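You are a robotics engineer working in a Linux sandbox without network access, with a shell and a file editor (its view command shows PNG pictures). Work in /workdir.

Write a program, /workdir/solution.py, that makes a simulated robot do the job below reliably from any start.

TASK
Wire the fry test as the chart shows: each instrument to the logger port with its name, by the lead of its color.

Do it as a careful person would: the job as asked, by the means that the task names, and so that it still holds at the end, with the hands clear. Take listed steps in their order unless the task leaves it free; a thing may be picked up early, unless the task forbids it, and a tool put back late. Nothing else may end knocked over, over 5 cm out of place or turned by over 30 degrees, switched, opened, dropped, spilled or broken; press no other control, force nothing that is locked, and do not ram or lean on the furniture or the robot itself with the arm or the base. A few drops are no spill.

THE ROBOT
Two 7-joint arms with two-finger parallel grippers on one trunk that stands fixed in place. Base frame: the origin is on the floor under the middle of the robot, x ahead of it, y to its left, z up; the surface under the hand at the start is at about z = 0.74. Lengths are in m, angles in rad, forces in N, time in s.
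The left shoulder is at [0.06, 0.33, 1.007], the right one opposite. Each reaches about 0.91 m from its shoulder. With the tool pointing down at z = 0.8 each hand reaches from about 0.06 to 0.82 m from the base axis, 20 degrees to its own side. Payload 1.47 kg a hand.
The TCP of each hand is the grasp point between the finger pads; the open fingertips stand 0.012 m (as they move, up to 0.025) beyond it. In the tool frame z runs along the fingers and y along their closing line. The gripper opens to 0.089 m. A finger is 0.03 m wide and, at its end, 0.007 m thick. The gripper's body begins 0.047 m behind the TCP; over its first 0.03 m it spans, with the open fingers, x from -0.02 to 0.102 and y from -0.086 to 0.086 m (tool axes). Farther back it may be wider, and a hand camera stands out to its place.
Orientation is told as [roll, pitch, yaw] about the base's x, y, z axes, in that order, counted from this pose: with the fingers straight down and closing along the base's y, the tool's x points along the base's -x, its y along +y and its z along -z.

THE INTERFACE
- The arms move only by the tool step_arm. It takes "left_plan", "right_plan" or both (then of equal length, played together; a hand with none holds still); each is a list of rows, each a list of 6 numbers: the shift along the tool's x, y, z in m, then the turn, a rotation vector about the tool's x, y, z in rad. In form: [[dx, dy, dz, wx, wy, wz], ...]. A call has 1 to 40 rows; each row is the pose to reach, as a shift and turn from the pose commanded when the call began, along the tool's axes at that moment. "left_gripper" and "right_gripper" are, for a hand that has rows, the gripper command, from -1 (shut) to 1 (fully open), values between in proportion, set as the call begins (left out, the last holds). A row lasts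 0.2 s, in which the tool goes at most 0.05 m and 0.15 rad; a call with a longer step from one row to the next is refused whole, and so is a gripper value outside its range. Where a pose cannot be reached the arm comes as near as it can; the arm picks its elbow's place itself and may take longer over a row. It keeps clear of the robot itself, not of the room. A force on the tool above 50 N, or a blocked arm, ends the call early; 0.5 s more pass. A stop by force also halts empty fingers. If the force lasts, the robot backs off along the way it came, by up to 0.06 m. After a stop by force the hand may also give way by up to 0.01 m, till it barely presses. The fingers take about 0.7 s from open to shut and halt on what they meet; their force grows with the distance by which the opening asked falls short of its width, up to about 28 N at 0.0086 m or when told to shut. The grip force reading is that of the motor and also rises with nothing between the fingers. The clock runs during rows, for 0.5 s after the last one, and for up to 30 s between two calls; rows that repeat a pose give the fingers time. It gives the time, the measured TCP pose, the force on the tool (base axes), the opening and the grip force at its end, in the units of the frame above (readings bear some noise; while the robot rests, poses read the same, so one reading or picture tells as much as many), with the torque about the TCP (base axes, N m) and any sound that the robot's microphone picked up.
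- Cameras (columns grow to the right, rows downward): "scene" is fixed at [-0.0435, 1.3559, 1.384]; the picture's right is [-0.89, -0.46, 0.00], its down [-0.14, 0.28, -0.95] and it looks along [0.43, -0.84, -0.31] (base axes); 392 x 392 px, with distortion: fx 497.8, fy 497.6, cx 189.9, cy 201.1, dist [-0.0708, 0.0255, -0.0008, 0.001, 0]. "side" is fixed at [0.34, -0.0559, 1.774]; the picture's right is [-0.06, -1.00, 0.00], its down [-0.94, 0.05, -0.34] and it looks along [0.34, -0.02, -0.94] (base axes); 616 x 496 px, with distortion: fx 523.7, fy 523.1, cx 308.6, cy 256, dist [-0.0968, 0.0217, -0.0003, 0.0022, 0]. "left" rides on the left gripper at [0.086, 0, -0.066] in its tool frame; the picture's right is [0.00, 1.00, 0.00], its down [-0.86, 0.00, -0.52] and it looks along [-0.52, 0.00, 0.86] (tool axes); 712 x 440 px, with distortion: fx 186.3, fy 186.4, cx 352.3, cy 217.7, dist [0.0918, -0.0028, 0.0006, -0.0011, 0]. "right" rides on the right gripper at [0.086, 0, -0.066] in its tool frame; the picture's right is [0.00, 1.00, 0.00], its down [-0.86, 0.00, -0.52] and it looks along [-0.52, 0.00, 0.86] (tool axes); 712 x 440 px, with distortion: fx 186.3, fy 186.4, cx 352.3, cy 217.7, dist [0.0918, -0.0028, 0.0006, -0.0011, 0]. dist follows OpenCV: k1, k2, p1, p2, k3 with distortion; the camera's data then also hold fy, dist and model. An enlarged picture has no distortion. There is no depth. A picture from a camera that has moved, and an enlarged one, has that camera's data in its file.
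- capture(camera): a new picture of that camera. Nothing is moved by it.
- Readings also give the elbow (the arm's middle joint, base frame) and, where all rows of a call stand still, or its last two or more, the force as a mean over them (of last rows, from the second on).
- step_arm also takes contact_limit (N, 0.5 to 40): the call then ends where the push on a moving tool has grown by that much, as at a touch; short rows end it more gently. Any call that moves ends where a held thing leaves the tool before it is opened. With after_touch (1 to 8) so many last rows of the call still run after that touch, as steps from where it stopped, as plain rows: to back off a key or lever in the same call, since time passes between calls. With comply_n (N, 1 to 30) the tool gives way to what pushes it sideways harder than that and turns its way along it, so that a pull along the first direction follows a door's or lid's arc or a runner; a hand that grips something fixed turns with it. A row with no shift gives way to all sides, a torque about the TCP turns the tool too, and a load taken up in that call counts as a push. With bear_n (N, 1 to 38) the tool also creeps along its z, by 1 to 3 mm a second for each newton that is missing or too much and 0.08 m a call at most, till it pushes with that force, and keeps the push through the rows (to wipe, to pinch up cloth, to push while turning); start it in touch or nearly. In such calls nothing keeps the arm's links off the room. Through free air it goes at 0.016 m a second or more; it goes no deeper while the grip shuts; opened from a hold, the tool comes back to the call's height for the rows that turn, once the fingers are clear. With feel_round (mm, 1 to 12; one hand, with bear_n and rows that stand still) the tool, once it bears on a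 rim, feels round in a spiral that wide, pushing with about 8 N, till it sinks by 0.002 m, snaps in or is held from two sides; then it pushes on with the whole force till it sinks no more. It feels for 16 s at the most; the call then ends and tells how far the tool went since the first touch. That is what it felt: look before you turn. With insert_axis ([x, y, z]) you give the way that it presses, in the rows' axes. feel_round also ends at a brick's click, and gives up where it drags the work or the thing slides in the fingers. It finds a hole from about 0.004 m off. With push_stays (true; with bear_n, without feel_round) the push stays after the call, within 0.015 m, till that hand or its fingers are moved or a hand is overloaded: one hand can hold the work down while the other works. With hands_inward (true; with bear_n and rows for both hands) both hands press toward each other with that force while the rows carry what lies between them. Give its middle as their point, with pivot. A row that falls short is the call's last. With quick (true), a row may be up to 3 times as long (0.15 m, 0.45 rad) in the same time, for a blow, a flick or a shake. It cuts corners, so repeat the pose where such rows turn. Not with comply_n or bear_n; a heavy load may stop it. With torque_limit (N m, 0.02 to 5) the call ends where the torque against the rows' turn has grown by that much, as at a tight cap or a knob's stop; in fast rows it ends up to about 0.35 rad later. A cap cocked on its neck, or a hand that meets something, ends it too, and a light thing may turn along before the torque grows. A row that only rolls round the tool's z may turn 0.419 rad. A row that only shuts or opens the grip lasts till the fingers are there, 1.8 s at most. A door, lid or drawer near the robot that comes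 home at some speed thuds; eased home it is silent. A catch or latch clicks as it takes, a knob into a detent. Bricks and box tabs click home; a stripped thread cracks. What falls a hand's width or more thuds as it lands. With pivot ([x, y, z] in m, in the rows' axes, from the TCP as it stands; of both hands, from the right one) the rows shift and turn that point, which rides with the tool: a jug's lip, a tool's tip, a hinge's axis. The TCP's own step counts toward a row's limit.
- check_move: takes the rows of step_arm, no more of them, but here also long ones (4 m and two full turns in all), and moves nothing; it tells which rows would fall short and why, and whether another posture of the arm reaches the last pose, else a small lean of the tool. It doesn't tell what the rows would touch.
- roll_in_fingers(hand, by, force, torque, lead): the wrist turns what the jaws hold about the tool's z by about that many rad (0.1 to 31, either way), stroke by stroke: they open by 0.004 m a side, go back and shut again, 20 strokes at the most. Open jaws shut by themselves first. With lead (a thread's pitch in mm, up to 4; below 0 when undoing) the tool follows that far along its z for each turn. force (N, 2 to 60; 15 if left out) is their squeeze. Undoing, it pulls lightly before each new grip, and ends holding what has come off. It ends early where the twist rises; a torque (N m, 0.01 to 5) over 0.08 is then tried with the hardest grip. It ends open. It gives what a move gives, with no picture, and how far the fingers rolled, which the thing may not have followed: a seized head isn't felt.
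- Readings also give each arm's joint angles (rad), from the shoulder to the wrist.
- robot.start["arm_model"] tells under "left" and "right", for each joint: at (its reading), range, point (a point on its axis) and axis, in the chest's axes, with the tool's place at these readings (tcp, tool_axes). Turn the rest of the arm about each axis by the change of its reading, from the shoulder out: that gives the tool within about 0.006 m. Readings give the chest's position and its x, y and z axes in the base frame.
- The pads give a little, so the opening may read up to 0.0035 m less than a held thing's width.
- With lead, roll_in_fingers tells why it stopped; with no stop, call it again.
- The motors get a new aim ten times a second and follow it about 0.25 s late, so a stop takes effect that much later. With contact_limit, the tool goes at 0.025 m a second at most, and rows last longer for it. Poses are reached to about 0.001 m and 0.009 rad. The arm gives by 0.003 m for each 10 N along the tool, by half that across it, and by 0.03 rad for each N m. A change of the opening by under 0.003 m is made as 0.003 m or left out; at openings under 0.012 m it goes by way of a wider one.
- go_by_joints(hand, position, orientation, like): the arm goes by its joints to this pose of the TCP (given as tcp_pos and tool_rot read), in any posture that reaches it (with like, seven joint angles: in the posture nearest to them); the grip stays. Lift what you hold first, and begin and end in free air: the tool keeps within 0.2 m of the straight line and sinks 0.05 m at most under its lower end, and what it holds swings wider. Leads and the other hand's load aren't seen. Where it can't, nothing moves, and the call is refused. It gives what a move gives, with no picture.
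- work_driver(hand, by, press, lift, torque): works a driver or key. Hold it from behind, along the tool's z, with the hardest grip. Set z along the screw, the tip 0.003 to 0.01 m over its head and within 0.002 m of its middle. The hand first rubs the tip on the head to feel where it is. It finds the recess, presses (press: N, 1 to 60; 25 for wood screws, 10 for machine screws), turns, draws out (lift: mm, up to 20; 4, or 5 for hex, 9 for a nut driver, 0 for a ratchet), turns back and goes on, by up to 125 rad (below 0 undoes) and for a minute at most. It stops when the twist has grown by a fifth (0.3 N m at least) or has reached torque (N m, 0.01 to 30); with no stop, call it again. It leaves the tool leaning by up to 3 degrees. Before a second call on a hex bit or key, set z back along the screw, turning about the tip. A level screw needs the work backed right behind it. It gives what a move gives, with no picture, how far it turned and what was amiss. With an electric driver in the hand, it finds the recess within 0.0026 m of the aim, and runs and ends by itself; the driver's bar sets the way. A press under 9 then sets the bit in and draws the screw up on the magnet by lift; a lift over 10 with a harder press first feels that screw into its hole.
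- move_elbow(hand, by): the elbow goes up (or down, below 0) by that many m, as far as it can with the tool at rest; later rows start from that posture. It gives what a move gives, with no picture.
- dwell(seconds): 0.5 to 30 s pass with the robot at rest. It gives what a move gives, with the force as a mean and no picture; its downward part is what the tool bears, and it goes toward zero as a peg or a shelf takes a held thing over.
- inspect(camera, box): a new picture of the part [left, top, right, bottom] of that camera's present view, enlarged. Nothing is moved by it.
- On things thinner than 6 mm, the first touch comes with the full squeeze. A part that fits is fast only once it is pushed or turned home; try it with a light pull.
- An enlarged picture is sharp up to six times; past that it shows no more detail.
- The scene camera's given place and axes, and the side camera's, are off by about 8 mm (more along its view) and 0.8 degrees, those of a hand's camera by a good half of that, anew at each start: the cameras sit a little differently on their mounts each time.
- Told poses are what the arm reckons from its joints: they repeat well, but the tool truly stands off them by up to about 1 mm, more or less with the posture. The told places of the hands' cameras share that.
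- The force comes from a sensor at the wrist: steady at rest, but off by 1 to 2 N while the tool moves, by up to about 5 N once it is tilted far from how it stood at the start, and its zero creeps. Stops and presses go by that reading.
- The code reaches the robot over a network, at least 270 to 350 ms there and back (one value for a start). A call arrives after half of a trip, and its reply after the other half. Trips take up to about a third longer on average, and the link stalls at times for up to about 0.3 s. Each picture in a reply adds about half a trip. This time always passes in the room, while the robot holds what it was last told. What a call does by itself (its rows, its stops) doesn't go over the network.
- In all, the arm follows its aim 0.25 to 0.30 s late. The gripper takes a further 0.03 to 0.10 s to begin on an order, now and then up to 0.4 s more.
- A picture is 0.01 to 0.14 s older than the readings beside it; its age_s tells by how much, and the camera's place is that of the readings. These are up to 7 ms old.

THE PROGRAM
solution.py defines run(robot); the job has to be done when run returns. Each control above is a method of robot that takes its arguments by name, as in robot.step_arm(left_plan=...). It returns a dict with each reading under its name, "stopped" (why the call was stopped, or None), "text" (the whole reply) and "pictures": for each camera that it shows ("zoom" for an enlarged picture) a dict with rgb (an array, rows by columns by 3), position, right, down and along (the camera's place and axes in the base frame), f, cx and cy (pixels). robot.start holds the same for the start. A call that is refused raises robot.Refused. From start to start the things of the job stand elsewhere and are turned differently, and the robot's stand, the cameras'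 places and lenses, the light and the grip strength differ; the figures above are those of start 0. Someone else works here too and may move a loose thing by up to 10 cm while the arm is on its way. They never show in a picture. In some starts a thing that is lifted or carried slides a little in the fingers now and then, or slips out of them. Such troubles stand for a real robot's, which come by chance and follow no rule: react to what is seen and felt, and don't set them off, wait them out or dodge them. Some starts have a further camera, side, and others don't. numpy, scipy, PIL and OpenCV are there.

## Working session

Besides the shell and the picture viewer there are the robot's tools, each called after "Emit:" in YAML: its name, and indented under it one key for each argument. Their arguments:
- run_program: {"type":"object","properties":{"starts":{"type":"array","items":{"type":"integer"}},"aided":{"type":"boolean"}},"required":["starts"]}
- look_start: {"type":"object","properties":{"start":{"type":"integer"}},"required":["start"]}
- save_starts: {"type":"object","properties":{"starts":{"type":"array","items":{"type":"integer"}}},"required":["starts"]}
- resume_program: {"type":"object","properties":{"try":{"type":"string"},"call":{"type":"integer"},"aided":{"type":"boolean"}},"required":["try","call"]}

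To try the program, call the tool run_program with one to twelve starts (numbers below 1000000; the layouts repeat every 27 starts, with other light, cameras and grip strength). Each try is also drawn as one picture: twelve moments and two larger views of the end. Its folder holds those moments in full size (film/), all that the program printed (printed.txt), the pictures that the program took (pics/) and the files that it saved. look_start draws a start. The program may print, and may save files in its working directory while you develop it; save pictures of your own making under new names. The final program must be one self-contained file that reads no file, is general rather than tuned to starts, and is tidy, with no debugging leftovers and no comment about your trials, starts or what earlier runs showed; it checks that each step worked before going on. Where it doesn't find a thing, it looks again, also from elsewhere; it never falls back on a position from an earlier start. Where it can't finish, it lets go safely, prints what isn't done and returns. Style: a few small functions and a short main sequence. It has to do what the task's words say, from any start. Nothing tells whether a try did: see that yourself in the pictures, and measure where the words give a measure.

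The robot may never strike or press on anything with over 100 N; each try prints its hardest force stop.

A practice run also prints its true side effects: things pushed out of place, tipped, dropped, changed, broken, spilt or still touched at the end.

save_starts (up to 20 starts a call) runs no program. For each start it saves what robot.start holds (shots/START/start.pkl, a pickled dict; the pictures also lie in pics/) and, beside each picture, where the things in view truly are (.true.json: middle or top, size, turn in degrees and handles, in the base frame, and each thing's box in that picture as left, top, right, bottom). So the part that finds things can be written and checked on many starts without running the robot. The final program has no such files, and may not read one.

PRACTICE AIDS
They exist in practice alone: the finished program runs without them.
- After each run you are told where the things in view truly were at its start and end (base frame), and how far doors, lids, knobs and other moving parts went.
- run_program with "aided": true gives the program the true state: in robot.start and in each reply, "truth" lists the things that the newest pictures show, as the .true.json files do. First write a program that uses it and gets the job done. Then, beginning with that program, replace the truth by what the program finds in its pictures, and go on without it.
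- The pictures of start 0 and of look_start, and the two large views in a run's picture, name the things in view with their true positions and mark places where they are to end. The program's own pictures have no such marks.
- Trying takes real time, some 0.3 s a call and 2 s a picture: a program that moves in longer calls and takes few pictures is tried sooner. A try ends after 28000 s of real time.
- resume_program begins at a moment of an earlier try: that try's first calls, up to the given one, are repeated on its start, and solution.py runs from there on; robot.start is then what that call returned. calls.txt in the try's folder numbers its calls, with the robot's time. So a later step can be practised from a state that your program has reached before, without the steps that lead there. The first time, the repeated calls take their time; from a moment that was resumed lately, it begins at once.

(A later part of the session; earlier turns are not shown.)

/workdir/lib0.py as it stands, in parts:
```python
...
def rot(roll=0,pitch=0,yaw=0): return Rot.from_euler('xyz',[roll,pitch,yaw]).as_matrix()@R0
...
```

View /workdir/v/a.png

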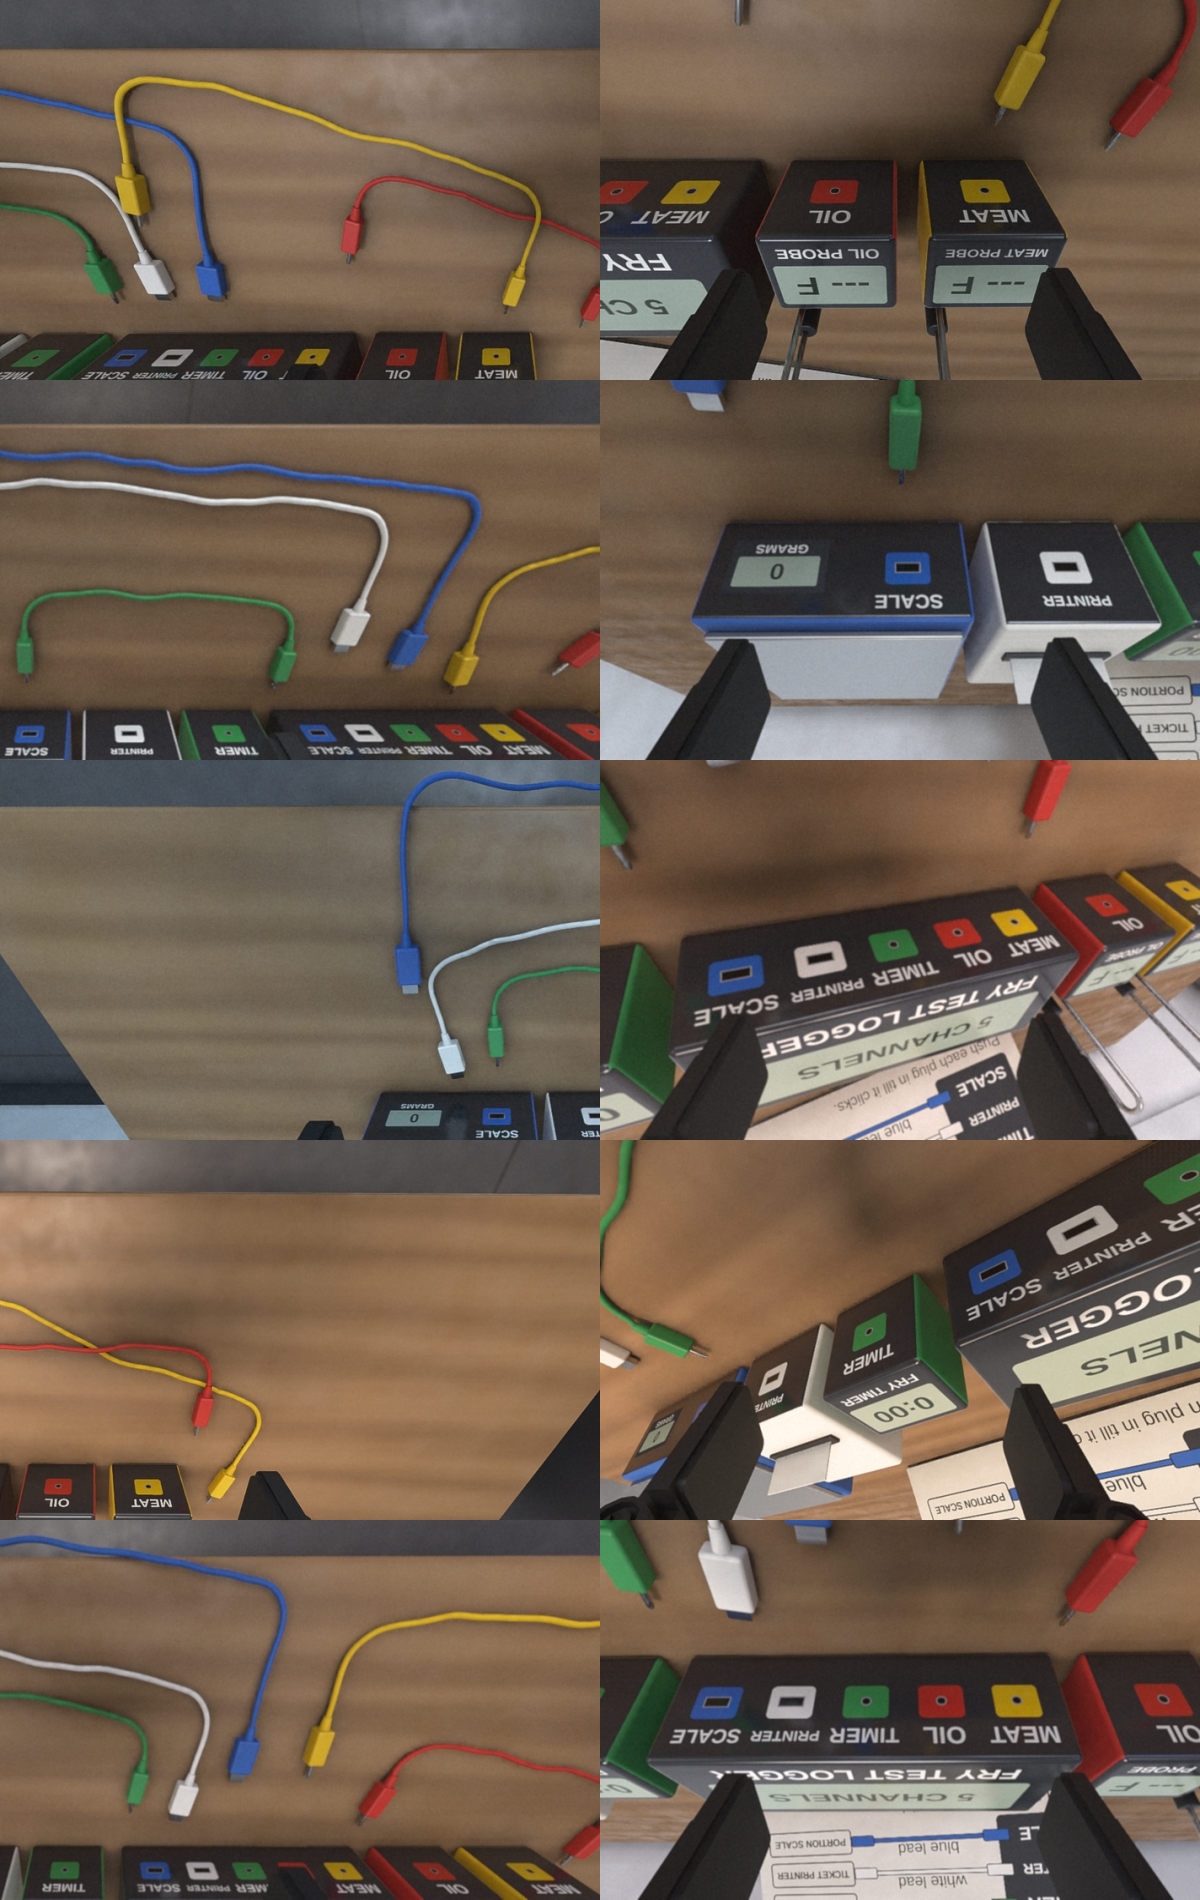

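```bash
cd /workdir; cat > col.py <<'EOF'
import pickle,cv2,numpy as np,glob,json
np.set_printoptions(precision=2,suppress=True,linewidth=200)
def proj(p,P):
    v=np.array([p['right'],p['down'],p['along']])@(np.array(P)-p['position']); return v[:2]/v[2]*p['f']+[p['cx'],p['cy']]
for d in sorted(glob.glob('runs/007*')):
    o=pickle.load(open(d+'/out.pkl','rb'))
    for h,ii in (('L',(0,1)),('R',(2,3))):
        wood=np.median(np.concatenate([o[i][2]['rgb'][80:350:3,::3].reshape(-1,3) for i in ii]),axis=0)
        wl=np.log(wood); s=f'{d[14:]:>2}{h} wood {wood} '
        seen={}
        for i in ii:
            p=o[i][2]
            for t in o[i][4]:
                if 'plug' in t['name']:
                    u=proj(p,t['centre']).astype(int)
                    if 5<u[0]<706 and 5<u[1]<437:
                        c=np.median(p['rgb'][u[1]-3:u[1]+4,u[0]-2:u[0]+3].reshape(-1,3),axis=0); seen[t['name'][0]]=c
        for k in 'yrgwb':
            if k in seen:
                g=seen[k]/wood*[130,97,68]; hsv=cv2.cvtColor(g[None,None].astype('f')/255,cv2.COLOR_RGB2HSV)[0,0]
                s+=f' {k}({hsv[0]:.0f},{hsv[1]:.2f},{hsv[2]:.2f})'
        print(s)
EOF
python3 col.py
```

```text
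 0L wood [114.  94.  73.]  y(42,0.81,0.83) r(3,0.72,0.72) g(100,0.46,0.24) w(26,0.26,0.48) b(227,0.42,0.27)
 0R wood [124. 104.  87.]  y(41,0.88,0.53) r(6,0.80,0.49) g(122,0.46,0.48) w(35,0.20,0.84) b(218,0.58,0.55)
 1L wood [111.  85.  65.]  y(40,0.83,0.55) r(5,0.71,0.62) g(124,0.47,0.50) w(33,0.17,0.88) b(220,0.54,0.55)
 1R wood [107.  86.  67.]  y(41,0.85,0.54) r(5,0.77,0.58) g(122,0.44,0.51) w(34,0.19,0.90) b(219,0.55,0.51)
12L wood [149. 113.  81.]  y(45,0.79,0.80) r(4,0.72,0.69) g(28,0.48,0.49) w(27,0.48,0.52) b(25,0.42,0.45)
12R wood [167. 123.  87.]  y(46,0.73,0.77) r(4,0.74,0.70) g(98,0.42,0.45) w(37,0.10,0.78) b(218,0.59,0.59)
16L wood [105.  81.  61.]  y(43,0.80,0.78) r(4,0.71,0.69) g(123,0.49,0.33) w(31,0.17,0.85) b(218,0.59,0.58)
16R wood [109.  86.  66.]  y(42,0.82,0.74) r(5,0.78,0.56) g(123,0.44,0.49) w(35,0.19,0.84) b(217,0.59,0.54)
23L wood [131. 102.  76.]  y(43,0.80,0.73) r(4,0.73,0.73) g(36,0.48,0.26) w(26,0.29,0.45) b(225,0.49,0.28)
23R wood [134. 106.  81.]  y(41,0.88,0.53) r(5,0.79,0.49) g(123,0.45,0.49) w(31,0.17,0.82) b(220,0.57,0.53)
 3L wood [123.  94.  67.]  y(44,0.82,0.65) r(4,0.73,0.74) g(117,0.48,0.28) w(28,0.25,0.47) b(223,0.49,0.27)
 3R wood [118.  92.  67.]  y(44,0.84,0.87) r(5,0.73,0.74) g(123,0.45,0.49) w(35,0.16,0.88) b(218,0.61,0.59)
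 7L wood [139. 103.  76.]  y(42,0.75,0.76) r(4,0.70,0.71) g(114,0.50,0.31) w(32,0.15,0.87) b(220,0.55,0.58)
 7R wood [114. 104.  88.]  y(41,0.86,0.56) r(6,0.80,0.43) g(123,0.46,0.51) w(35,0.19,0.83) b(219,0.50,0.28)
 8L wood [129.  99.  71.]  y(44,0.78,0.81) r(5,0.80,0.43) g(110,0.52,0.26) w(34,0.13,0.89) b(219,0.60,0.60)
 8R wood [160. 118.  88.]  y(37,0.75,0.39) r(9,0.74,0.36) g(120,0.44,0.49) w(35,0.17,0.81) b(222,0.47,0.27)
```

```bash
cd /workdir; mkdir -p src; cat > src/a_head.py <<'EOF'
"""Wire the fry test: both plugs of each lead go into the two sockets of its colour."""
from dataclasses import dataclass
from itertools import product

import cv2
import numpy as np
from scipy import ndimage
from scipy.optimize import least_squares
from scipy.spatial.transform import Rotation

COLOURS = ("yellow", "red", "green", "white", "blue")
WOOD_RGB = np.array([130.0, 105.0, 82.0])   # the table top under neutral light
UP = np.array([0.0, 0.0, 1.0])

# Plugs and sockets (m). A plug's axes are: along its pin, to its side, up.
BODY_LENGTH, BODY_EDGE, CONE_LENGTH, CORD_RADIUS = 0.030, 0.0018, 0.010, 0.002
PATCH_SIZE, SOCKET_HEIGHT = (0.026, 0.022), 0.0365


@dataclass(frozen=True)
class Shape:
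    width: float
    height: float
    pin: float


ROUND, FLAT = Shape(0.013, 0.013, 0.014), Shape(0.018, 0.011, 0.009)
SHAPES = dict(zip(COLOURS, (ROUND, ROUND, ROUND, FLAT, FLAT)))


# ------------------------------------------------------------------ geometry

def turned(roll=0.0, pitch=0.0, yaw=0.0):
    return Rotation.from_euler("xyz", [roll, pitch, yaw]).as_matrix()


def wrapped(angle):
    return (angle + np.pi) % (2 * np.pi) - np.pi


@dataclass
class Pose:
    pos: np.ndarray
    rot: np.ndarray

    def __matmul__(self, other):
        return Pose(self.at(other.pos), self.rot @ other.rot)

    def at(self, points):
        """Points given in this pose's axes, in the outer frame."""
        return self.pos + np.asarray(points) @ self.rot.T

    def inverse(self):
        return Pose(-self.pos @ self.rot, self.rot.T)

    def shifted(self, by):
        return Pose(self.pos + by, self.rot)

    def nudged(self, step):
        """This pose after a shift and a turn (six numbers) along its own axes."""
        return self @ Pose(np.asarray(step[:3]), Rotation.from_rotvec(step[3:]).as_matrix())

    def step_to(self, other):
        step = self.inverse() @ other
        return np.r_[step.pos, Rotation.from_matrix(step.rot).as_rotvec()]

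    @property
    def yaw(self):
        return np.arctan2(self.rot[1, 0], self.rot[0, 0])


EOF
cat > src/b_view.py <<'EOF'
# ------------------------------------------------------------------ pictures

def told_camera(picture):
    axes = np.array([picture["right"], picture["down"], picture["along"]]).T
    return Pose(np.array(picture["position"]), Rotation.from_matrix(axes).as_matrix())


class View:
    """An enlarged (so undistorted) picture of a hand's camera, its colours balanced."""

    def __init__(self, picture, arm):
        self.arm = arm
        self.told = told_camera(picture)
        self.f = picture["f"]
        self.centre = np.array([picture["cx"], picture["cy"]])
        self.rgb = cv2.GaussianBlur(picture["rgb"].astype(np.float32), (0, 0), 0.7) * arm.balance
        self.camera = self.told.nudged(arm.mount_error)

    def project(self, points, camera=None):
        seen = (camera or self.camera).inverse().at(points)
        return seen[..., :2] / seen[..., 2:] * self.f + self.centre

    def on_plane(self, pixels, point, normal):
        flat = (np.atleast_2d(pixels) - self.centre) / self.f
        rays = np.c_[flat, np.ones(len(flat))] @ self.camera.rot.T
        return self.camera.pos + rays * ((point - self.camera.pos) @ normal / (rays @ normal))[:, None]

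    def sample(self, pixels):
        pixels = pixels.astype(np.float32)
        return cv2.remap(self.rgb, pixels[..., 0], pixels[..., 1], cv2.INTER_LINEAR)


def colour_balance(pictures):
    """Gains that give the table top, which fills most of these pictures, its known hue."""
    wood = np.median(np.concatenate([p["rgb"].reshape(-1, 3) for p in pictures]), axis=0)
    gains = WOOD_RGB / wood
    return (gains / gains.mean()).astype(np.float32)


def colour_masks(rgb, white_level):
    hue, sat, val = cv2.split(cv2.cvtColor(rgb, cv2.COLOR_RGB2HSV))
    lit = val > 0.25 * white_level
    return {
        "yellow": lit & (hue > 37) & (hue < 66) & (sat > 0.55),
        "red": lit & ((hue < 12) | (hue > 335)) & (sat > 0.45),
        "green": lit & (hue > 90) & (hue < 185) & (sat > 0.28),
        "blue": lit & (hue > 200) & (hue < 250) & (sat > 0.40),
        "white": (val > white_level) & (sat < 0.15),
        "wood": lit & (hue > 12) & (hue < 45) & (sat > 0.2) & (sat < 0.55),
    }


EOF
cat > src/c_sockets.py <<'EOF'
# ------------------------------------------------------------------ sockets

@dataclass
class Socket:
    colour: str
    pose: Pose              # at the hole's mouth, x pointing in
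    filled: bool = False


def centroid(contour):
    moments = cv2.moments(contour)
    return np.array([moments["m10"], moments["m01"]]) / moments["m00"]


def find_holes(view, table_z):
    """(colour, pixel, rough place) of each socket: a coloured patch with a hole in its middle."""
    masks = colour_masks(view.rgb, 0.9 * np.median(view.rgb.max(axis=2)))
    for colour in COLOURS:
        contours, tree = cv2.findContours(masks[colour].astype(np.uint8), cv2.RETR_CCOMP, cv2.CHAIN_APPROX_NONE)
        for hole, link in zip(contours, tree[0] if contours else ()):
            if link[3] < 0 or cv2.contourArea(hole) < 8:
                continue
            patch, pixel = contours[link[3]], centroid(hole)
            place = view.on_plane(pixel, UP * (table_z + SOCKET_HEIGHT), UP)[0]
            outline = view.on_plane(patch[:, 0], place, np.array([1.0, 0, 0]))[:, 1:]
            low, high = outline.min(axis=0), outline.max(axis=0)
            share = cv2.contourArea(hole) / cv2.contourArea(patch)
            solid = cv2.contourArea(patch) > 0.92 * cv2.contourArea(cv2.convexHull(patch))
            if (solid and 0.02 < share < 0.35 and np.all(abs((high - low) / PATCH_SIZE - 1) < 0.25)
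                    and np.linalg.norm((low + high) / 2 - place[1:]) < 0.002):
                yield colour, pixel, place


def group_holes(views, table_z):
    """The sightings (view, pixel, place) of each socket, the two best seen of each colour."""
    groups = {colour: [] for colour in COLOURS}
    for view in views:
        for colour, pixel, place in find_holes(view, table_z):
            same = [g for g in groups[colour] if np.linalg.norm(g[0][2] - place) < 0.04]
            if same:
                same[0].append((view, pixel, place))
            else:
                groups[colour].append([(view, pixel, place)])
    return [(colour, group) for colour in COLOURS
            for group in sorted(groups[colour], key=len)[-2:] if len(group) > 1]


def adjust(groups, arms):
    """Solve for the sockets' places together with how each camera sits on its hand."""
    def misfit(unknowns):
        errors, places = unknowns[:12].reshape(2, 6), unknowns[12:].reshape(-1, 3)
        misses = [errors.ravel() / np.tile([0.004] * 3 + [0.007] * 3, 2)]
        for (_, group), place in zip(groups, places):
            for view, pixel, _ in group:
                camera = view.told.nudged(errors[arms.index(view.arm)])
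                misses.append((view.project(place, camera) - pixel) / 0.7)
        return np.concatenate(misses)

    guess = np.r_[np.zeros(12), np.ravel([group[0][2] for _, group in groups])]
    best = least_squares(misfit, guess, loss="soft_l1", x_scale=0.001).x
    for arm, error in zip(arms, best[:12].reshape(2, 6)):
        arm.mount_error = error
    return best[12:].reshape(-1, 3)


EOF
cat src/a_head.py src/b_view.py src/c_sockets.py > vis.py
cat > t_sock.py <<'EOF'
from vis import *
import pickle,glob,time
np.set_printoptions(precision=1,suppress=True,linewidth=200)
class A:
    def __init__(s): s.mount_error=np.zeros(6)
def load(d):
    o=pickle.load(open(d+'/out.pkl','rb')); arms=[A(),A()]
    arms[0].balance=colour_balance([o[0][2],o[1][2]]); arms[1].balance=colour_balance([o[2][2],o[3][2]])
    views=[View(p[2],arms[p[1]=='right']) for p in o]
    g=group_holes(views,.74); P=adjust(g,arms)
    return o,arms,g,P
if __name__=='__main__':
  for d in sorted(glob.glob('runs/007*')):
    t=time.time(); o,arms,g,P=load(d)
    i=np.argsort(-P[:,1])
    print(d,len(g),[len(g[k][1]) for k in i],round(time.time()-t,1),arms[0].mount_error*1e3,arms[1].mount_error*1e3)
    print('   x',P[i,0]*1e3,'\n   y',P[i[4],1].round(4),(P[i,1]-P[i[4],1])*1e3,'\n   z',P[i,2]*1e3)
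    pickle.dump((arms[0].__dict__,arms[1].__dict__,[c for c,_ in g],P),open(d+'/cal.pkl','wb'))
EOF
python3 t_sock.py
```

```text
runs/007_start0 10 [6, 8, 7, 9, 8, 8, 8, 9, 6, 3] 0.9 [ 1.8 -1.8  5.2 -0.   5.5  1.6] [-1.3 -6.1 -6.5  1.   1.9 -5.6]
   x [715.3 715.5 715.6 715.5 715.4 715.6 715.6 715.6 715.5 715.7] 
   y -0.029 [ 250.   165.1   84.    42.     0.   -42.1  -84.1 -165.  -254.8 -344.5] 
   z [776.4 776.2 776.2 776.2 776.1 776.1 776.3 776.4 776.7 776.9]
runs/007_start1 10 [4, 6, 8, 8, 8, 8, 9, 8, 9, 6] 0.8 [-4.4 -0.1  0.2  0.3  1.8 -6.9] [-0.5  0.5  5.4  0.6  4.   1.9]
   x [715.7 715.7 715.8 715.7 715.8 716.  715.9 716.2 716.6 716.7] 
   y 0.07 [ 250.1  165.    84.1   42.1    0.   -42.1  -83.9 -164.9 -254.9 -344.9] 
   z [776.3 776.3 776.3 776.4 776.3 776.2 776.4 776.3 776.  776. ]
runs/007_start12 10 [6, 7, 8, 7, 9, 9, 9, 10, 8, 5] 1.2 [ -3.7   4.1 -10.   -2.2  -1.9 -11. ] [ 7.7  5.9 -4.1  5.7 -0.9 -6.5]
   x [716.  715.9 715.9 715.9 715.9 716.2 715.8 715.6 715.6 715.9] 
   y 0.0205 [ 250.6  165.1   84.    42.     0.   -42.3  -84.2 -165.  -255.1 -345.3] 
   z [776.2 776.4 776.8 776.8 776.8 776.7 776.9 777.  776.9 776.4]
runs/007_start16 10 [6, 8, 8, 9, 8, 9, 7, 9, 6, 3] 0.8 [-1.8  1.   1.9 -3.2  3.2  7.6] [ 3.1  2.2 10.1  3.2  4.5  3.3]
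   x [715.2 715.5 715.4 715.4 715.1 715.1 714.9 715.  715.3 715.6] 
   y -0.0299 [ 250.4  165.3   84.2   42.1    0.   -41.9  -83.8 -164.8 -254.8 -345.1] 
   z [776.6 776.2 776.1 776.1 776.2 776.2 776.3 776.3 776.  775.6]
runs/007_start23 10 [7, 8, 7, 6, 8, 9, 9, 7, 6, 2] 1.0 [-1.2  1.4  6.6 -9.4 10.2  2.2] [ 0.5  3.6  8.7 -2.3 -6.6  2.7]
   x [715.8 715.9 716.  716.  715.9 715.8 715.8 716.  716.2 715.2] 
   y -0.0808 [ 250.1  165.1   84.    41.9    0.   -42.   -83.8 -164.9 -255.3 -344.4] 
   z [776.6 776.6 776.6 776.6 776.5 776.5 776.4 776.1 775.8 776.7]
runs/007_start3 10 [6, 7, 6, 9, 7, 7, 8, 9, 6, 3] 0.8 [ 3.3 -1.   0.6 -1.2  6.7 -3.2] [ 0.7  0.2 -1.2 -1.   2.1 -9.5]
   x [715.2 715.1 715.2 715.1 715.3 715.2 715.3 714.9 714.8 714.6] 
   y -0.0307 [ 250.2  165.1   84.1   42.2    0.   -42.   -84.1 -165.3 -255.4 -345.4] 
   z [776.3 776.4 776.5 776.6 776.2 776.3 776.3 776.5 776.7 776.9]
runs/007_start7 9 [6, 6, 9, 8, 9, 7, 7, 9, 7] 0.8 [ 2.5  1.5  0.4 -3.2  4.2  1.5] [-4.3 -0.7  7.   0.7  2.8  4.3]
   x [716.  716.  715.8 715.8 715.8 715.7 715.8 715.9 716. ] 
   y 0.0779 [ 207.2  126.1   84.1   42.1    0.   -42.  -123.  -213.3 -303.5] 
   z [776.5 776.4 776.4 776.4 776.3 776.4 776.2 776.2 776.2]
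runs/007_start8 10 [2, 6, 7, 8, 8, 9, 5, 8, 9, 7] 0.9 [-3.6 -3.8  1.6  1.7  8.2  4.7] [-2.6 -4.6  5.4  3.   1.8 -2. ]
   x [716.1 715.4 715.6 715.7 715.8 716.  716.1 716.3 716.3 716.3] 
   y 0.1205 [ 250.3  164.7   83.9   41.9    0.   -42.1  -84.1 -165.2 -255.2 -345.3] 
   z [776.  776.4 776.2 776.1 776.  775.8 775.8 775.8 775.7 776. ]
```

```bash
cd /workdir; ls; ls src runs; cat src/a_head.py src/b_view.py src/c_sockets.py
```

```text
ba0.py
col.py
kin.py
lib0.py
meas.py
pics
runs
shots
show.py
solution.py
src
start0
t_sock.py
v
vis.py
runs:
003_start0
004_start0
005_start0
006_start0
007_start0
007_start1
007_start12
007_start16
007_start23
007_start3
007_start7
007_start8

src:
a_head.py
b_view.py
c_sockets.py
"""Wire the fry test: both plugs of each lead go into the two sockets of its colour."""
from dataclasses import dataclass
from itertools import product

import cv2
import numpy as np
from scipy import ndimage
from scipy.optimize import least_squares
from scipy.spatial.transform import Rotation

COLOURS = ("yellow", "red", "green", "white", "blue")
WOOD_RGB = np.array([130.0, 105.0, 82.0])   # the table top under neutral light
UP = np.array([0.0, 0.0, 1.0])

# Plugs and sockets (m). A plug's axes are: along its pin, to its side, up.
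BODY_LENGTH, BODY_EDGE, CONE_LENGTH, CORD_RADIUS = 0.030, 0.0018, 0.010, 0.002
PATCH_SIZE, SOCKET_HEIGHT = (0.026, 0.022), 0.0365


@dataclass(frozen=True)
class Shape:
    width: float
    height: float
    pin: float


ROUND, FLAT = Shape(0.013, 0.013, 0.014), Shape(0.018, 0.011, 0.009)
SHAPES = dict(zip(COLOURS, (ROUND, ROUND, ROUND, FLAT, FLAT)))


# ------------------------------------------------------------------ geometry

def turned(roll=0.0, pitch=0.0, yaw=0.0):
    return Rotation.from_euler("xyz", [roll, pitch, yaw]).as_matrix()


def wrapped(angle):
    return (angle + np.pi) % (2 * np.pi) - np.pi


@dataclass
class Pose:
    pos: np.ndarray
    rot: np.ndarray

    def __matmul__(self, other):
        return Pose(self.at(other.pos), self.rot @ other.rot)

    def at(self, points):
        """Points given in this pose's axes, in the outer frame."""
        return self.pos + np.asarray(points) @ self.rot.T

    def inverse(self):
        return Pose(-self.pos @ self.rot, self.rot.T)

    def shifted(self, by):
        return Pose(self.pos + by, self.rot)

    def nudged(self, step):
        """This pose after a shift and a turn (six numbers) along its own axes."""
        return self @ Pose(np.asarray(step[:3]), Rotation.from_rotvec(step[3:]).as_matrix())

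    def step_to(self, other):
        step = self.inverse() @ other
        return np.r_[step.pos, Rotation.from_matrix(step.rot).as_rotvec()]

    @property
    def yaw(self):
        return np.arctan2(self.rot[1, 0], self.rot[0, 0])


# ------------------------------------------------------------------ pictures

def told_camera(picture):
    axes = np.array([picture["right"], picture["down"], picture["along"]]).T
    return Pose(np.array(picture["position"]), Rotation.from_matrix(axes).as_matrix())


class View:
    """An enlarged (so undistorted) picture of a hand's camera, its colours balanced."""

    def __init__(self, picture, arm):
        self.arm = arm
        self.told = told_camera(picture)
        self.f = picture["f"]
        self.centre = np.array([picture["cx"], picture["cy"]])
        self.rgb = cv2.GaussianBlur(picture["rgb"].astype(np.float32), (0, 0), 0.7) * arm.balance
        self.camera = self.told.nudged(arm.mount_error)

    def project(self, points, camera=None):
        seen = (camera or self.camera).inverse().at(points)
        return seen[..., :2] / seen[..., 2:] * self.f + self.centre

    def on_plane(self, pixels, point, normal):
        flat = (np.atleast_2d(pixels) - self.centre) / self.f
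        rays = np.c_[flat, np.ones(len(flat))] @ self.camera.rot.T
        return self.camera.pos + rays * ((point - self.camera.pos) @ normal / (rays @ normal))[:, None]

    def sample(self, pixels):
        pixels = pixels.astype(np.float32)
        return cv2.remap(self.rgb, pixels[..., 0], pixels[..., 1], cv2.INTER_LINEAR)


def colour_balance(pictures):
    """Gains that give the table top, which fills most of these pictures, its known hue."""
    wood = np.median(np.concatenate([p["rgb"].reshape(-1, 3) for p in pictures]), axis=0)
    gains = WOOD_RGB / wood
    return (gains / gains.mean()).astype(np.float32)


def colour_masks(rgb, white_level):
    hue, sat, val = cv2.split(cv2.cvtColor(rgb, cv2.COLOR_RGB2HSV))
    lit = val > 0.25 * white_level
    return {
        "yellow": lit & (hue > 37) & (hue < 66) & (sat > 0.55),
        "red": lit & ((hue < 12) | (hue > 335)) & (sat > 0.45),
        "green": lit & (hue > 90) & (hue < 185) & (sat > 0.28),
        "blue": lit & (hue > 200) & (hue < 250) & (sat > 0.40),
        "white": (val > white_level) & (sat < 0.15),
        "wood": lit & (hue > 12) & (hue < 45) & (sat > 0.2) & (sat < 0.55),
    }


# ------------------------------------------------------------------ sockets

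@dataclass
class Socket:
    colour: str
    pose: Pose              # at the hole's mouth, x pointing in
    filled: bool = False


def centroid(contour):
    moments = cv2.moments(contour)
    return np.array([moments["m10"], moments["m01"]]) / moments["m00"]


def find_holes(view, table_z):
    """(colour, pixel, rough place) of each socket: a coloured patch with a hole in its middle."""
    masks = colour_masks(view.rgb, 0.9 * np.median(view.rgb.max(axis=2)))
    for colour in COLOURS:
        contours, tree = cv2.findContours(masks[colour].astype(np.uint8), cv2.RETR_CCOMP, cv2.CHAIN_APPROX_NONE)
        for hole, link in zip(contours, tree[0] if contours else ()):
            if link[3] < 0 or cv2.contourArea(hole) < 8:
                continue
            patch, pixel = contours[link[3]], centroid(hole)
            place = view.on_plane(pixel, UP * (table_z + SOCKET_HEIGHT), UP)[0]
            outline = view.on_plane(patch[:, 0], place, np.array([1.0, 0, 0]))[:, 1:]
            low, high = outline.min(axis=0), outline.max(axis=0)
            share = cv2.contourArea(hole) / cv2.contourArea(patch)
            solid = cv2.contourArea(patch) > 0.92 * cv2.contourArea(cv2.convexHull(patch))
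            if (solid and 0.02 < share < 0.35 and np.all(abs((high - low) / PATCH_SIZE - 1) < 0.25)
                    and np.linalg.norm((low + high) / 2 - place[1:]) < 0.002):
                yield colour, pixel, place


def group_holes(views, table_z):
    """The sightings (view, pixel, place) of each socket, the two best seen of each colour."""
    groups = {colour: [] for colour in COLOURS}
    for view in views:
        for colour, pixel, place in find_holes(view, table_z):
            same = [g for g in groups[colour] if np.linalg.norm(g[0][2] - place) < 0.04]
            if same:
                same[0].append((view, pixel, place))
            else:
                groups[colour].append([(view, pixel, place)])
    return [(colour, group) for colour in COLOURS
            for group in sorted(groups[colour], key=len)[-2:] if len(group) > 1]


def adjust(groups, arms):
    """Solve for the sockets' places together with how each camera sits on its hand."""
    def misfit(unknowns):
        errors, places = unknowns[:12].reshape(2, 6), unknowns[12:].reshape(-1, 3)
        misses = [errors.ravel() / np.tile([0.004] * 3 + [0.007] * 3, 2)]
        for (_, group), place in zip(groups, places):
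            for view, pixel, _ in group:
                camera = view.told.nudged(errors[arms.index(view.arm)])
                misses.append((view.project(place, camera) - pixel) / 0.7)
        return np.concatenate(misses)

    guess = np.r_[np.zeros(12), np.ravel([group[0][2] for _, group in groups])]
    best = least_squares(misfit, guess, loss="soft_l1", x_scale=0.001).x
    for arm, error in zip(arms, best[:12].reshape(2, 6)):
        arm.mount_error = error
    return best[12:].reshape(-1, 3)
```

```bash
cd /workdir; cat lib0.py; cat solution.py | tail -80; cat show.py; cat t_sock.py; cat kin.py
```

```text
import numpy as np, pickle, time
from scipy.spatial.transform import Rotation as Rot
np.set_printoptions(precision=4,suppress=True)
R0=np.diag([-1.,1.,-1.])
def rot(roll=0,pitch=0,yaw=0): return Rot.from_euler('xyz',[roll,pitch,yaw]).as_matrix()@R0
STD=('time','left_','right_','chest','text','pictures','truth')
OUT=[]
class Hand:
    def __init__(s,robot,name):
        s.robot,s.name=robot,name; s.take(robot.start)
        s.cam=(np.array([[0,1,0],[-.856,0,-.517],[-.517,0,.856]]).T,np.array([.0866,0,-.0667]))
    def take(s,r):
        s.last=r; s.p,s.R=np.array(r[s.name+'_tcp_pos']),rot(*r[s.name+'_tool_rot'])
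    def say(s,tag):
        r=s.last; n=s.name
        print(tag,'t',r['time'],r[n+'_tcp_pos'],r[n+'_tool_rot'],'F',r[n+'_contact_force'],'T',r[n+'_wrist_torque'],'gap',r[n+'_finger_gap'],r[n+'_grip_force'],{k:v for k,v in r.items() if not k.startswith(STD) and v is not None and 'allow' not in k})
    def go(s,p,R=None,gap=None,step=.04,hold=0,tag='',**kw):
        R=s.R if R is None else R; p=np.array(p,float)
        d=s.R.T@(p-s.p); w=Rot.from_matrix(s.R.T@R).as_rotvec()
        n=max(1,int(np.ceil(max(np.linalg.norm(d)/step,np.linalg.norm(w)/.13))))
        rows=[list(np.r_[d,w]*k/n) for k in range(1,n+1)]
        rows+=[rows[-1]]*hold
        return s.rows(rows,gap,tag,**kw)
    def rows(s,rows,gap=None,tag='',**kw):
        if gap is not None: kw[s.name+'_gripper']=min(1,gap/.0445-1)
        s.take(s.robot.step_arm(**{s.name+'_plan':rows},**kw)); s.say(tag)
        return s.last
    def shot(s,tag,P=None,z=6):
        if P is None: r=s.robot.capture(camera=s.name)
        else:
            Rc=s.R@s.cam[0]; pc=s.p+s.R@s.cam[1]
            v=Rc.T@(np.array(P)-pc); x,y=v[0]/v[2],v[1]/v[2]; k=1+.09*(x*x+y*y)
            u,w=352+186.3*x*k,218+186.3*y*k
            a,b=356/z,220/z
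            u=min(max(u,a),712-a); w=min(max(w,b),440-b)
            r=s.robot.inspect(camera=s.name,box=[u-a,w-b,u+a,w+b])
        OUT.append((tag,s.name,list(r['pictures'].values())[0],{k:v for k,v in s.last.items() if k!='pictures'},r.get('truth')))
        pickle.dump(OUT,open('out.pkl','wb'))
        return r
import numpy as np, pickle, time
from scipy.spatial.transform import Rotation as Rot
np.set_printoptions(precision=4,suppress=True)
R0=np.diag([-1.,1.,-1.])
def rot(roll=0,pitch=0,yaw=0): return Rot.from_euler('xyz',[roll,pitch,yaw]).as_matrix()@R0
STD=('time','left_','right_','chest','text','pictures','truth')
OUT=[]
class Hand:
    def __init__(s,robot,name):
        s.robot,s.name=robot,name; s.take(robot.start)
        s.cam=(np.array([[0,1,0],[-.856,0,-.517],[-.517,0,.856]]).T,np.array([.0866,0,-.0667]))
    def take(s,r):
        s.last=r; s.p,s.R=np.array(r[s.name+'_tcp_pos']),rot(*r[s.name+'_tool_rot'])
    def say(s,tag):
        r=s.last; n=s.name
        print(tag,'t',r['time'],r[n+'_tcp_pos'],r[n+'_tool_rot'],'F',r[n+'_contact_force'],'T',r[n+'_wrist_torque'],'gap',r[n+'_finger_gap'],r[n+'_grip_force'],{k:v for k,v in r.items() if not k.startswith(STD) and v is not None and 'allow' not in k})
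    def go(s,p,R=None,gap=None,step=.04,hold=0,tag='',**kw):
        R=s.R if R is None else R; p=np.array(p,float)
        d=s.R.T@(p-s.p); w=Rot.from_matrix(s.R.T@R).as_rotvec()
        n=max(1,int(np.ceil(max(np.linalg.norm(d)/step,np.linalg.norm(w)/.13))))
        rows=[list(np.r_[d,w]*k/n) for k in range(1,n+1)]
        rows+=[rows[-1]]*hold
        return s.rows(rows,gap,tag,**kw)
    def rows(s,rows,gap=None,tag='',**kw):
        if gap is not None: kw[s.name+'_gripper']=min(1,gap/.0445-1)
        s.take(s.robot.step_arm(**{s.name+'_plan':rows},**kw)); s.say(tag)
        return s.last
    def shot(s,tag,P=None,z=6):
        if P is None: r=s.robot.capture(camera=s.name)
        else:
            Rc=s.R@s.cam[0]; pc=s.p+s.R@s.cam[1]
            v=Rc.T@(np.array(P)-pc); x,y=v[0]/v[2],v[1]/v[2]; k=1+.09*(x*x+y*y)
            u,w=352+186.3*x*k,218+186.3*y*k
            a,b=356/z,220/z
            u=min(max(u,a),712-a); w=min(max(w,b),440-b)
            r=s.robot.inspect(camera=s.name,box=[u-a,w-b,u+a,w+b])
        OUT.append((tag,s.name,list(r['pictures'].values())[0],{k:v for k,v in s.last.items() if k!='pictures'},r.get('truth')))
        pickle.dump(OUT,open('out.pkl','wb'))
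        return r
def run(robot):
    L=Hand(robot,'left'); R=Hand(robot,'right')
    for H,sg in ((L,1),(R,-1)):
        H.take(robot.go_by_joints(hand=H.name,position=[.56,.22*sg,.97],orientation=[0,0,0],like=[.5,.2,-.2,1.8,0,1.2,-2.75])); H.say('joints'); print(H.last[H.name+'_joint angles'])
    for H,sg in ((L,1),(R,-1)):
        for box in ([100,80,380,270],[330,80,610,270]):
            r=robot.inspect(camera=H.name,box=box); OUT.append(('survey',H.name,r['pictures']['zoom'],{k:v for k,v in H.last.items() if k!='pictures'},r.get('truth')))
    for H,sg in ((L,1),(R,-1)):
        for y,roll,pitch,yaw in ((.25,0,-.45,0),(.2,0,-.1,0),(.2,-.35,-.3,0),(.15,.35,-.3,0),(.1,0,-.3,.6),(.03,0,-.45,0)):
            Rt=rot(sg*roll,pitch,sg*yaw); T=np.array([.716,sg*y-.03,.777])
            p=T-.19*(Rt@H.cam[0][:,2])-Rt@H.cam[1]
            H.go(p,Rt,hold=1,tag=str(p)); H.shot('sock',T,2)
        H.go([.56,.22*sg,.97],rot())
import pickle,cv2,numpy as np,sys,glob
d=sorted(glob.glob('runs/*'))[-1] if sys.argv[1]=='-' else glob.glob(f'runs/{sys.argv[1]}*')[0]
o=pickle.load(open(d+'/out.pkl','rb'))
idx=[int(a) for a in sys.argv[2:]] or range(len(o))
ims=[]
for i in idx:
    im=cv2.resize(o[i][2]['rgb'][:,:,::-1],(712,440)); cv2.putText(im,f'{i} {o[i][0]}',(5,25),0,.8,(0,255,255),2); ims.append(im)
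if len(ims)%2: ims.append(ims[0]*0)
cv2.imwrite('v/a.png',np.vstack([np.hstack(ims[i:i+2]) for i in range(0,len(ims),2)]))
from vis import *
import pickle,glob,time
np.set_printoptions(precision=1,suppress=True,linewidth=200)
class A:
    def __init__(s): s.mount_error=np.zeros(6)
def load(d):
    o=pickle.load(open(d+'/out.pkl','rb')); arms=[A(),A()]
    arms[0].balance=colour_balance([o[0][2],o[1][2]]); arms[1].balance=colour_balance([o[2][2],o[3][2]])
    views=[View(p[2],arms[p[1]=='right']) for p in o]
    g=group_holes(views,.74); P=adjust(g,arms)
    return o,arms,g,P
if __name__=='__main__':
  for d in sorted(glob.glob('runs/007*')):
    t=time.time(); o,arms,g,P=load(d)
    i=np.argsort(-P[:,1])
    print(d,len(g),[len(g[k][1]) for k in i],round(time.time()-t,1),arms[0].mount_error*1e3,arms[1].mount_error*1e3)
    print('   x',P[i,0]*1e3,'\n   y',P[i[4],1].round(4),(P[i,1]-P[i[4],1])*1e3,'\n   z',P[i,2]*1e3)
    pickle.dump((arms[0].__dict__,arms[1].__dict__,[c for c,_ in g],P),open(d+'/cal.pkl','wb'))
import numpy as np, pickle
from scipy.spatial.transform import Rotation as Rot
from scipy.optimize import least_squares
from lib0 import rot
def fk(m,q):
    R=np.eye(3); t=np.zeros(3)
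    for a,p,d in zip(m['axis'],m['point'],np.array(q)-m['at']):
        a=np.array(a); a=a/np.linalg.norm(a)
        Rj=Rot.from_rotvec(a*d).as_matrix(); t=t+R@(p-Rj@p); R=R@Rj
    return R@m['tcp']+t+[0,0,1.007], R@np.array(m['tool_axes']).T
def ik(m,p,R,q0,w=1e-3):
    lo,hi=np.array(m['range']).T
    def f(q):
        a,B=fk(m,q); return np.r_[a-p,.2*Rot.from_matrix(B@R.T).as_rotvec(),w*(q-q0)]
    r=least_squares(f,np.clip(q0,lo+.01,hi-.01),bounds=(lo,hi))
    return r.x,np.linalg.norm(r.fun[:6])
if __name__=='__main__':
    d=pickle.load(open('shots/2/start.pkl','rb'))
    np.set_printoptions(precision=2,suppress=True)
    for h,sg in (('left',1),('right',-1)):
        m=d['arm_model'][h]
        for pit in (0,.15,.3,.4):
            for y in (-.05,0,.1,.3):
                q,e=ik(m,np.array([.72,sg*y,.79]),rot(0,-pit,0),np.array(m['at']))
                print(h,pit,y,q,round(e,4))
```

View /workdir/start0/pics/000_side.png

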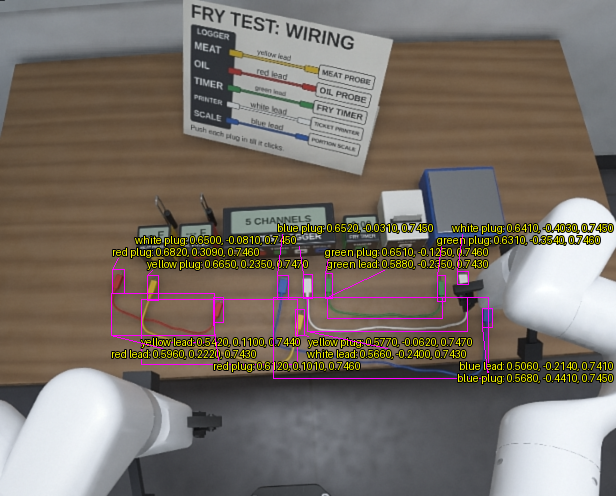

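```bash
cd /workdir; python3 show.py 007_start0 0 1 2 3; ls shots/0; python3 -c "
import json,glob
for f in sorted(glob.glob('shots/0/*.true.json'))[:1]:
    print(open(f).read()[:1800])
"; ls runs/007_start0 runs/007_start0/film
```

```text
pics
start.pkl
runs/007_start0:
cal.pkl
calls.txt
film
film.png
out.pkl
pics
printed.txt
solution.py

runs/007_start0/film:
00_0s.png
01_9s.png
02_9s.png
03_15s.png
04_20s.png
05_26s.png
06_26s.png
07_33s.png
08_38s.png
09_43s.png
10_43s.png
11_46s.png
```

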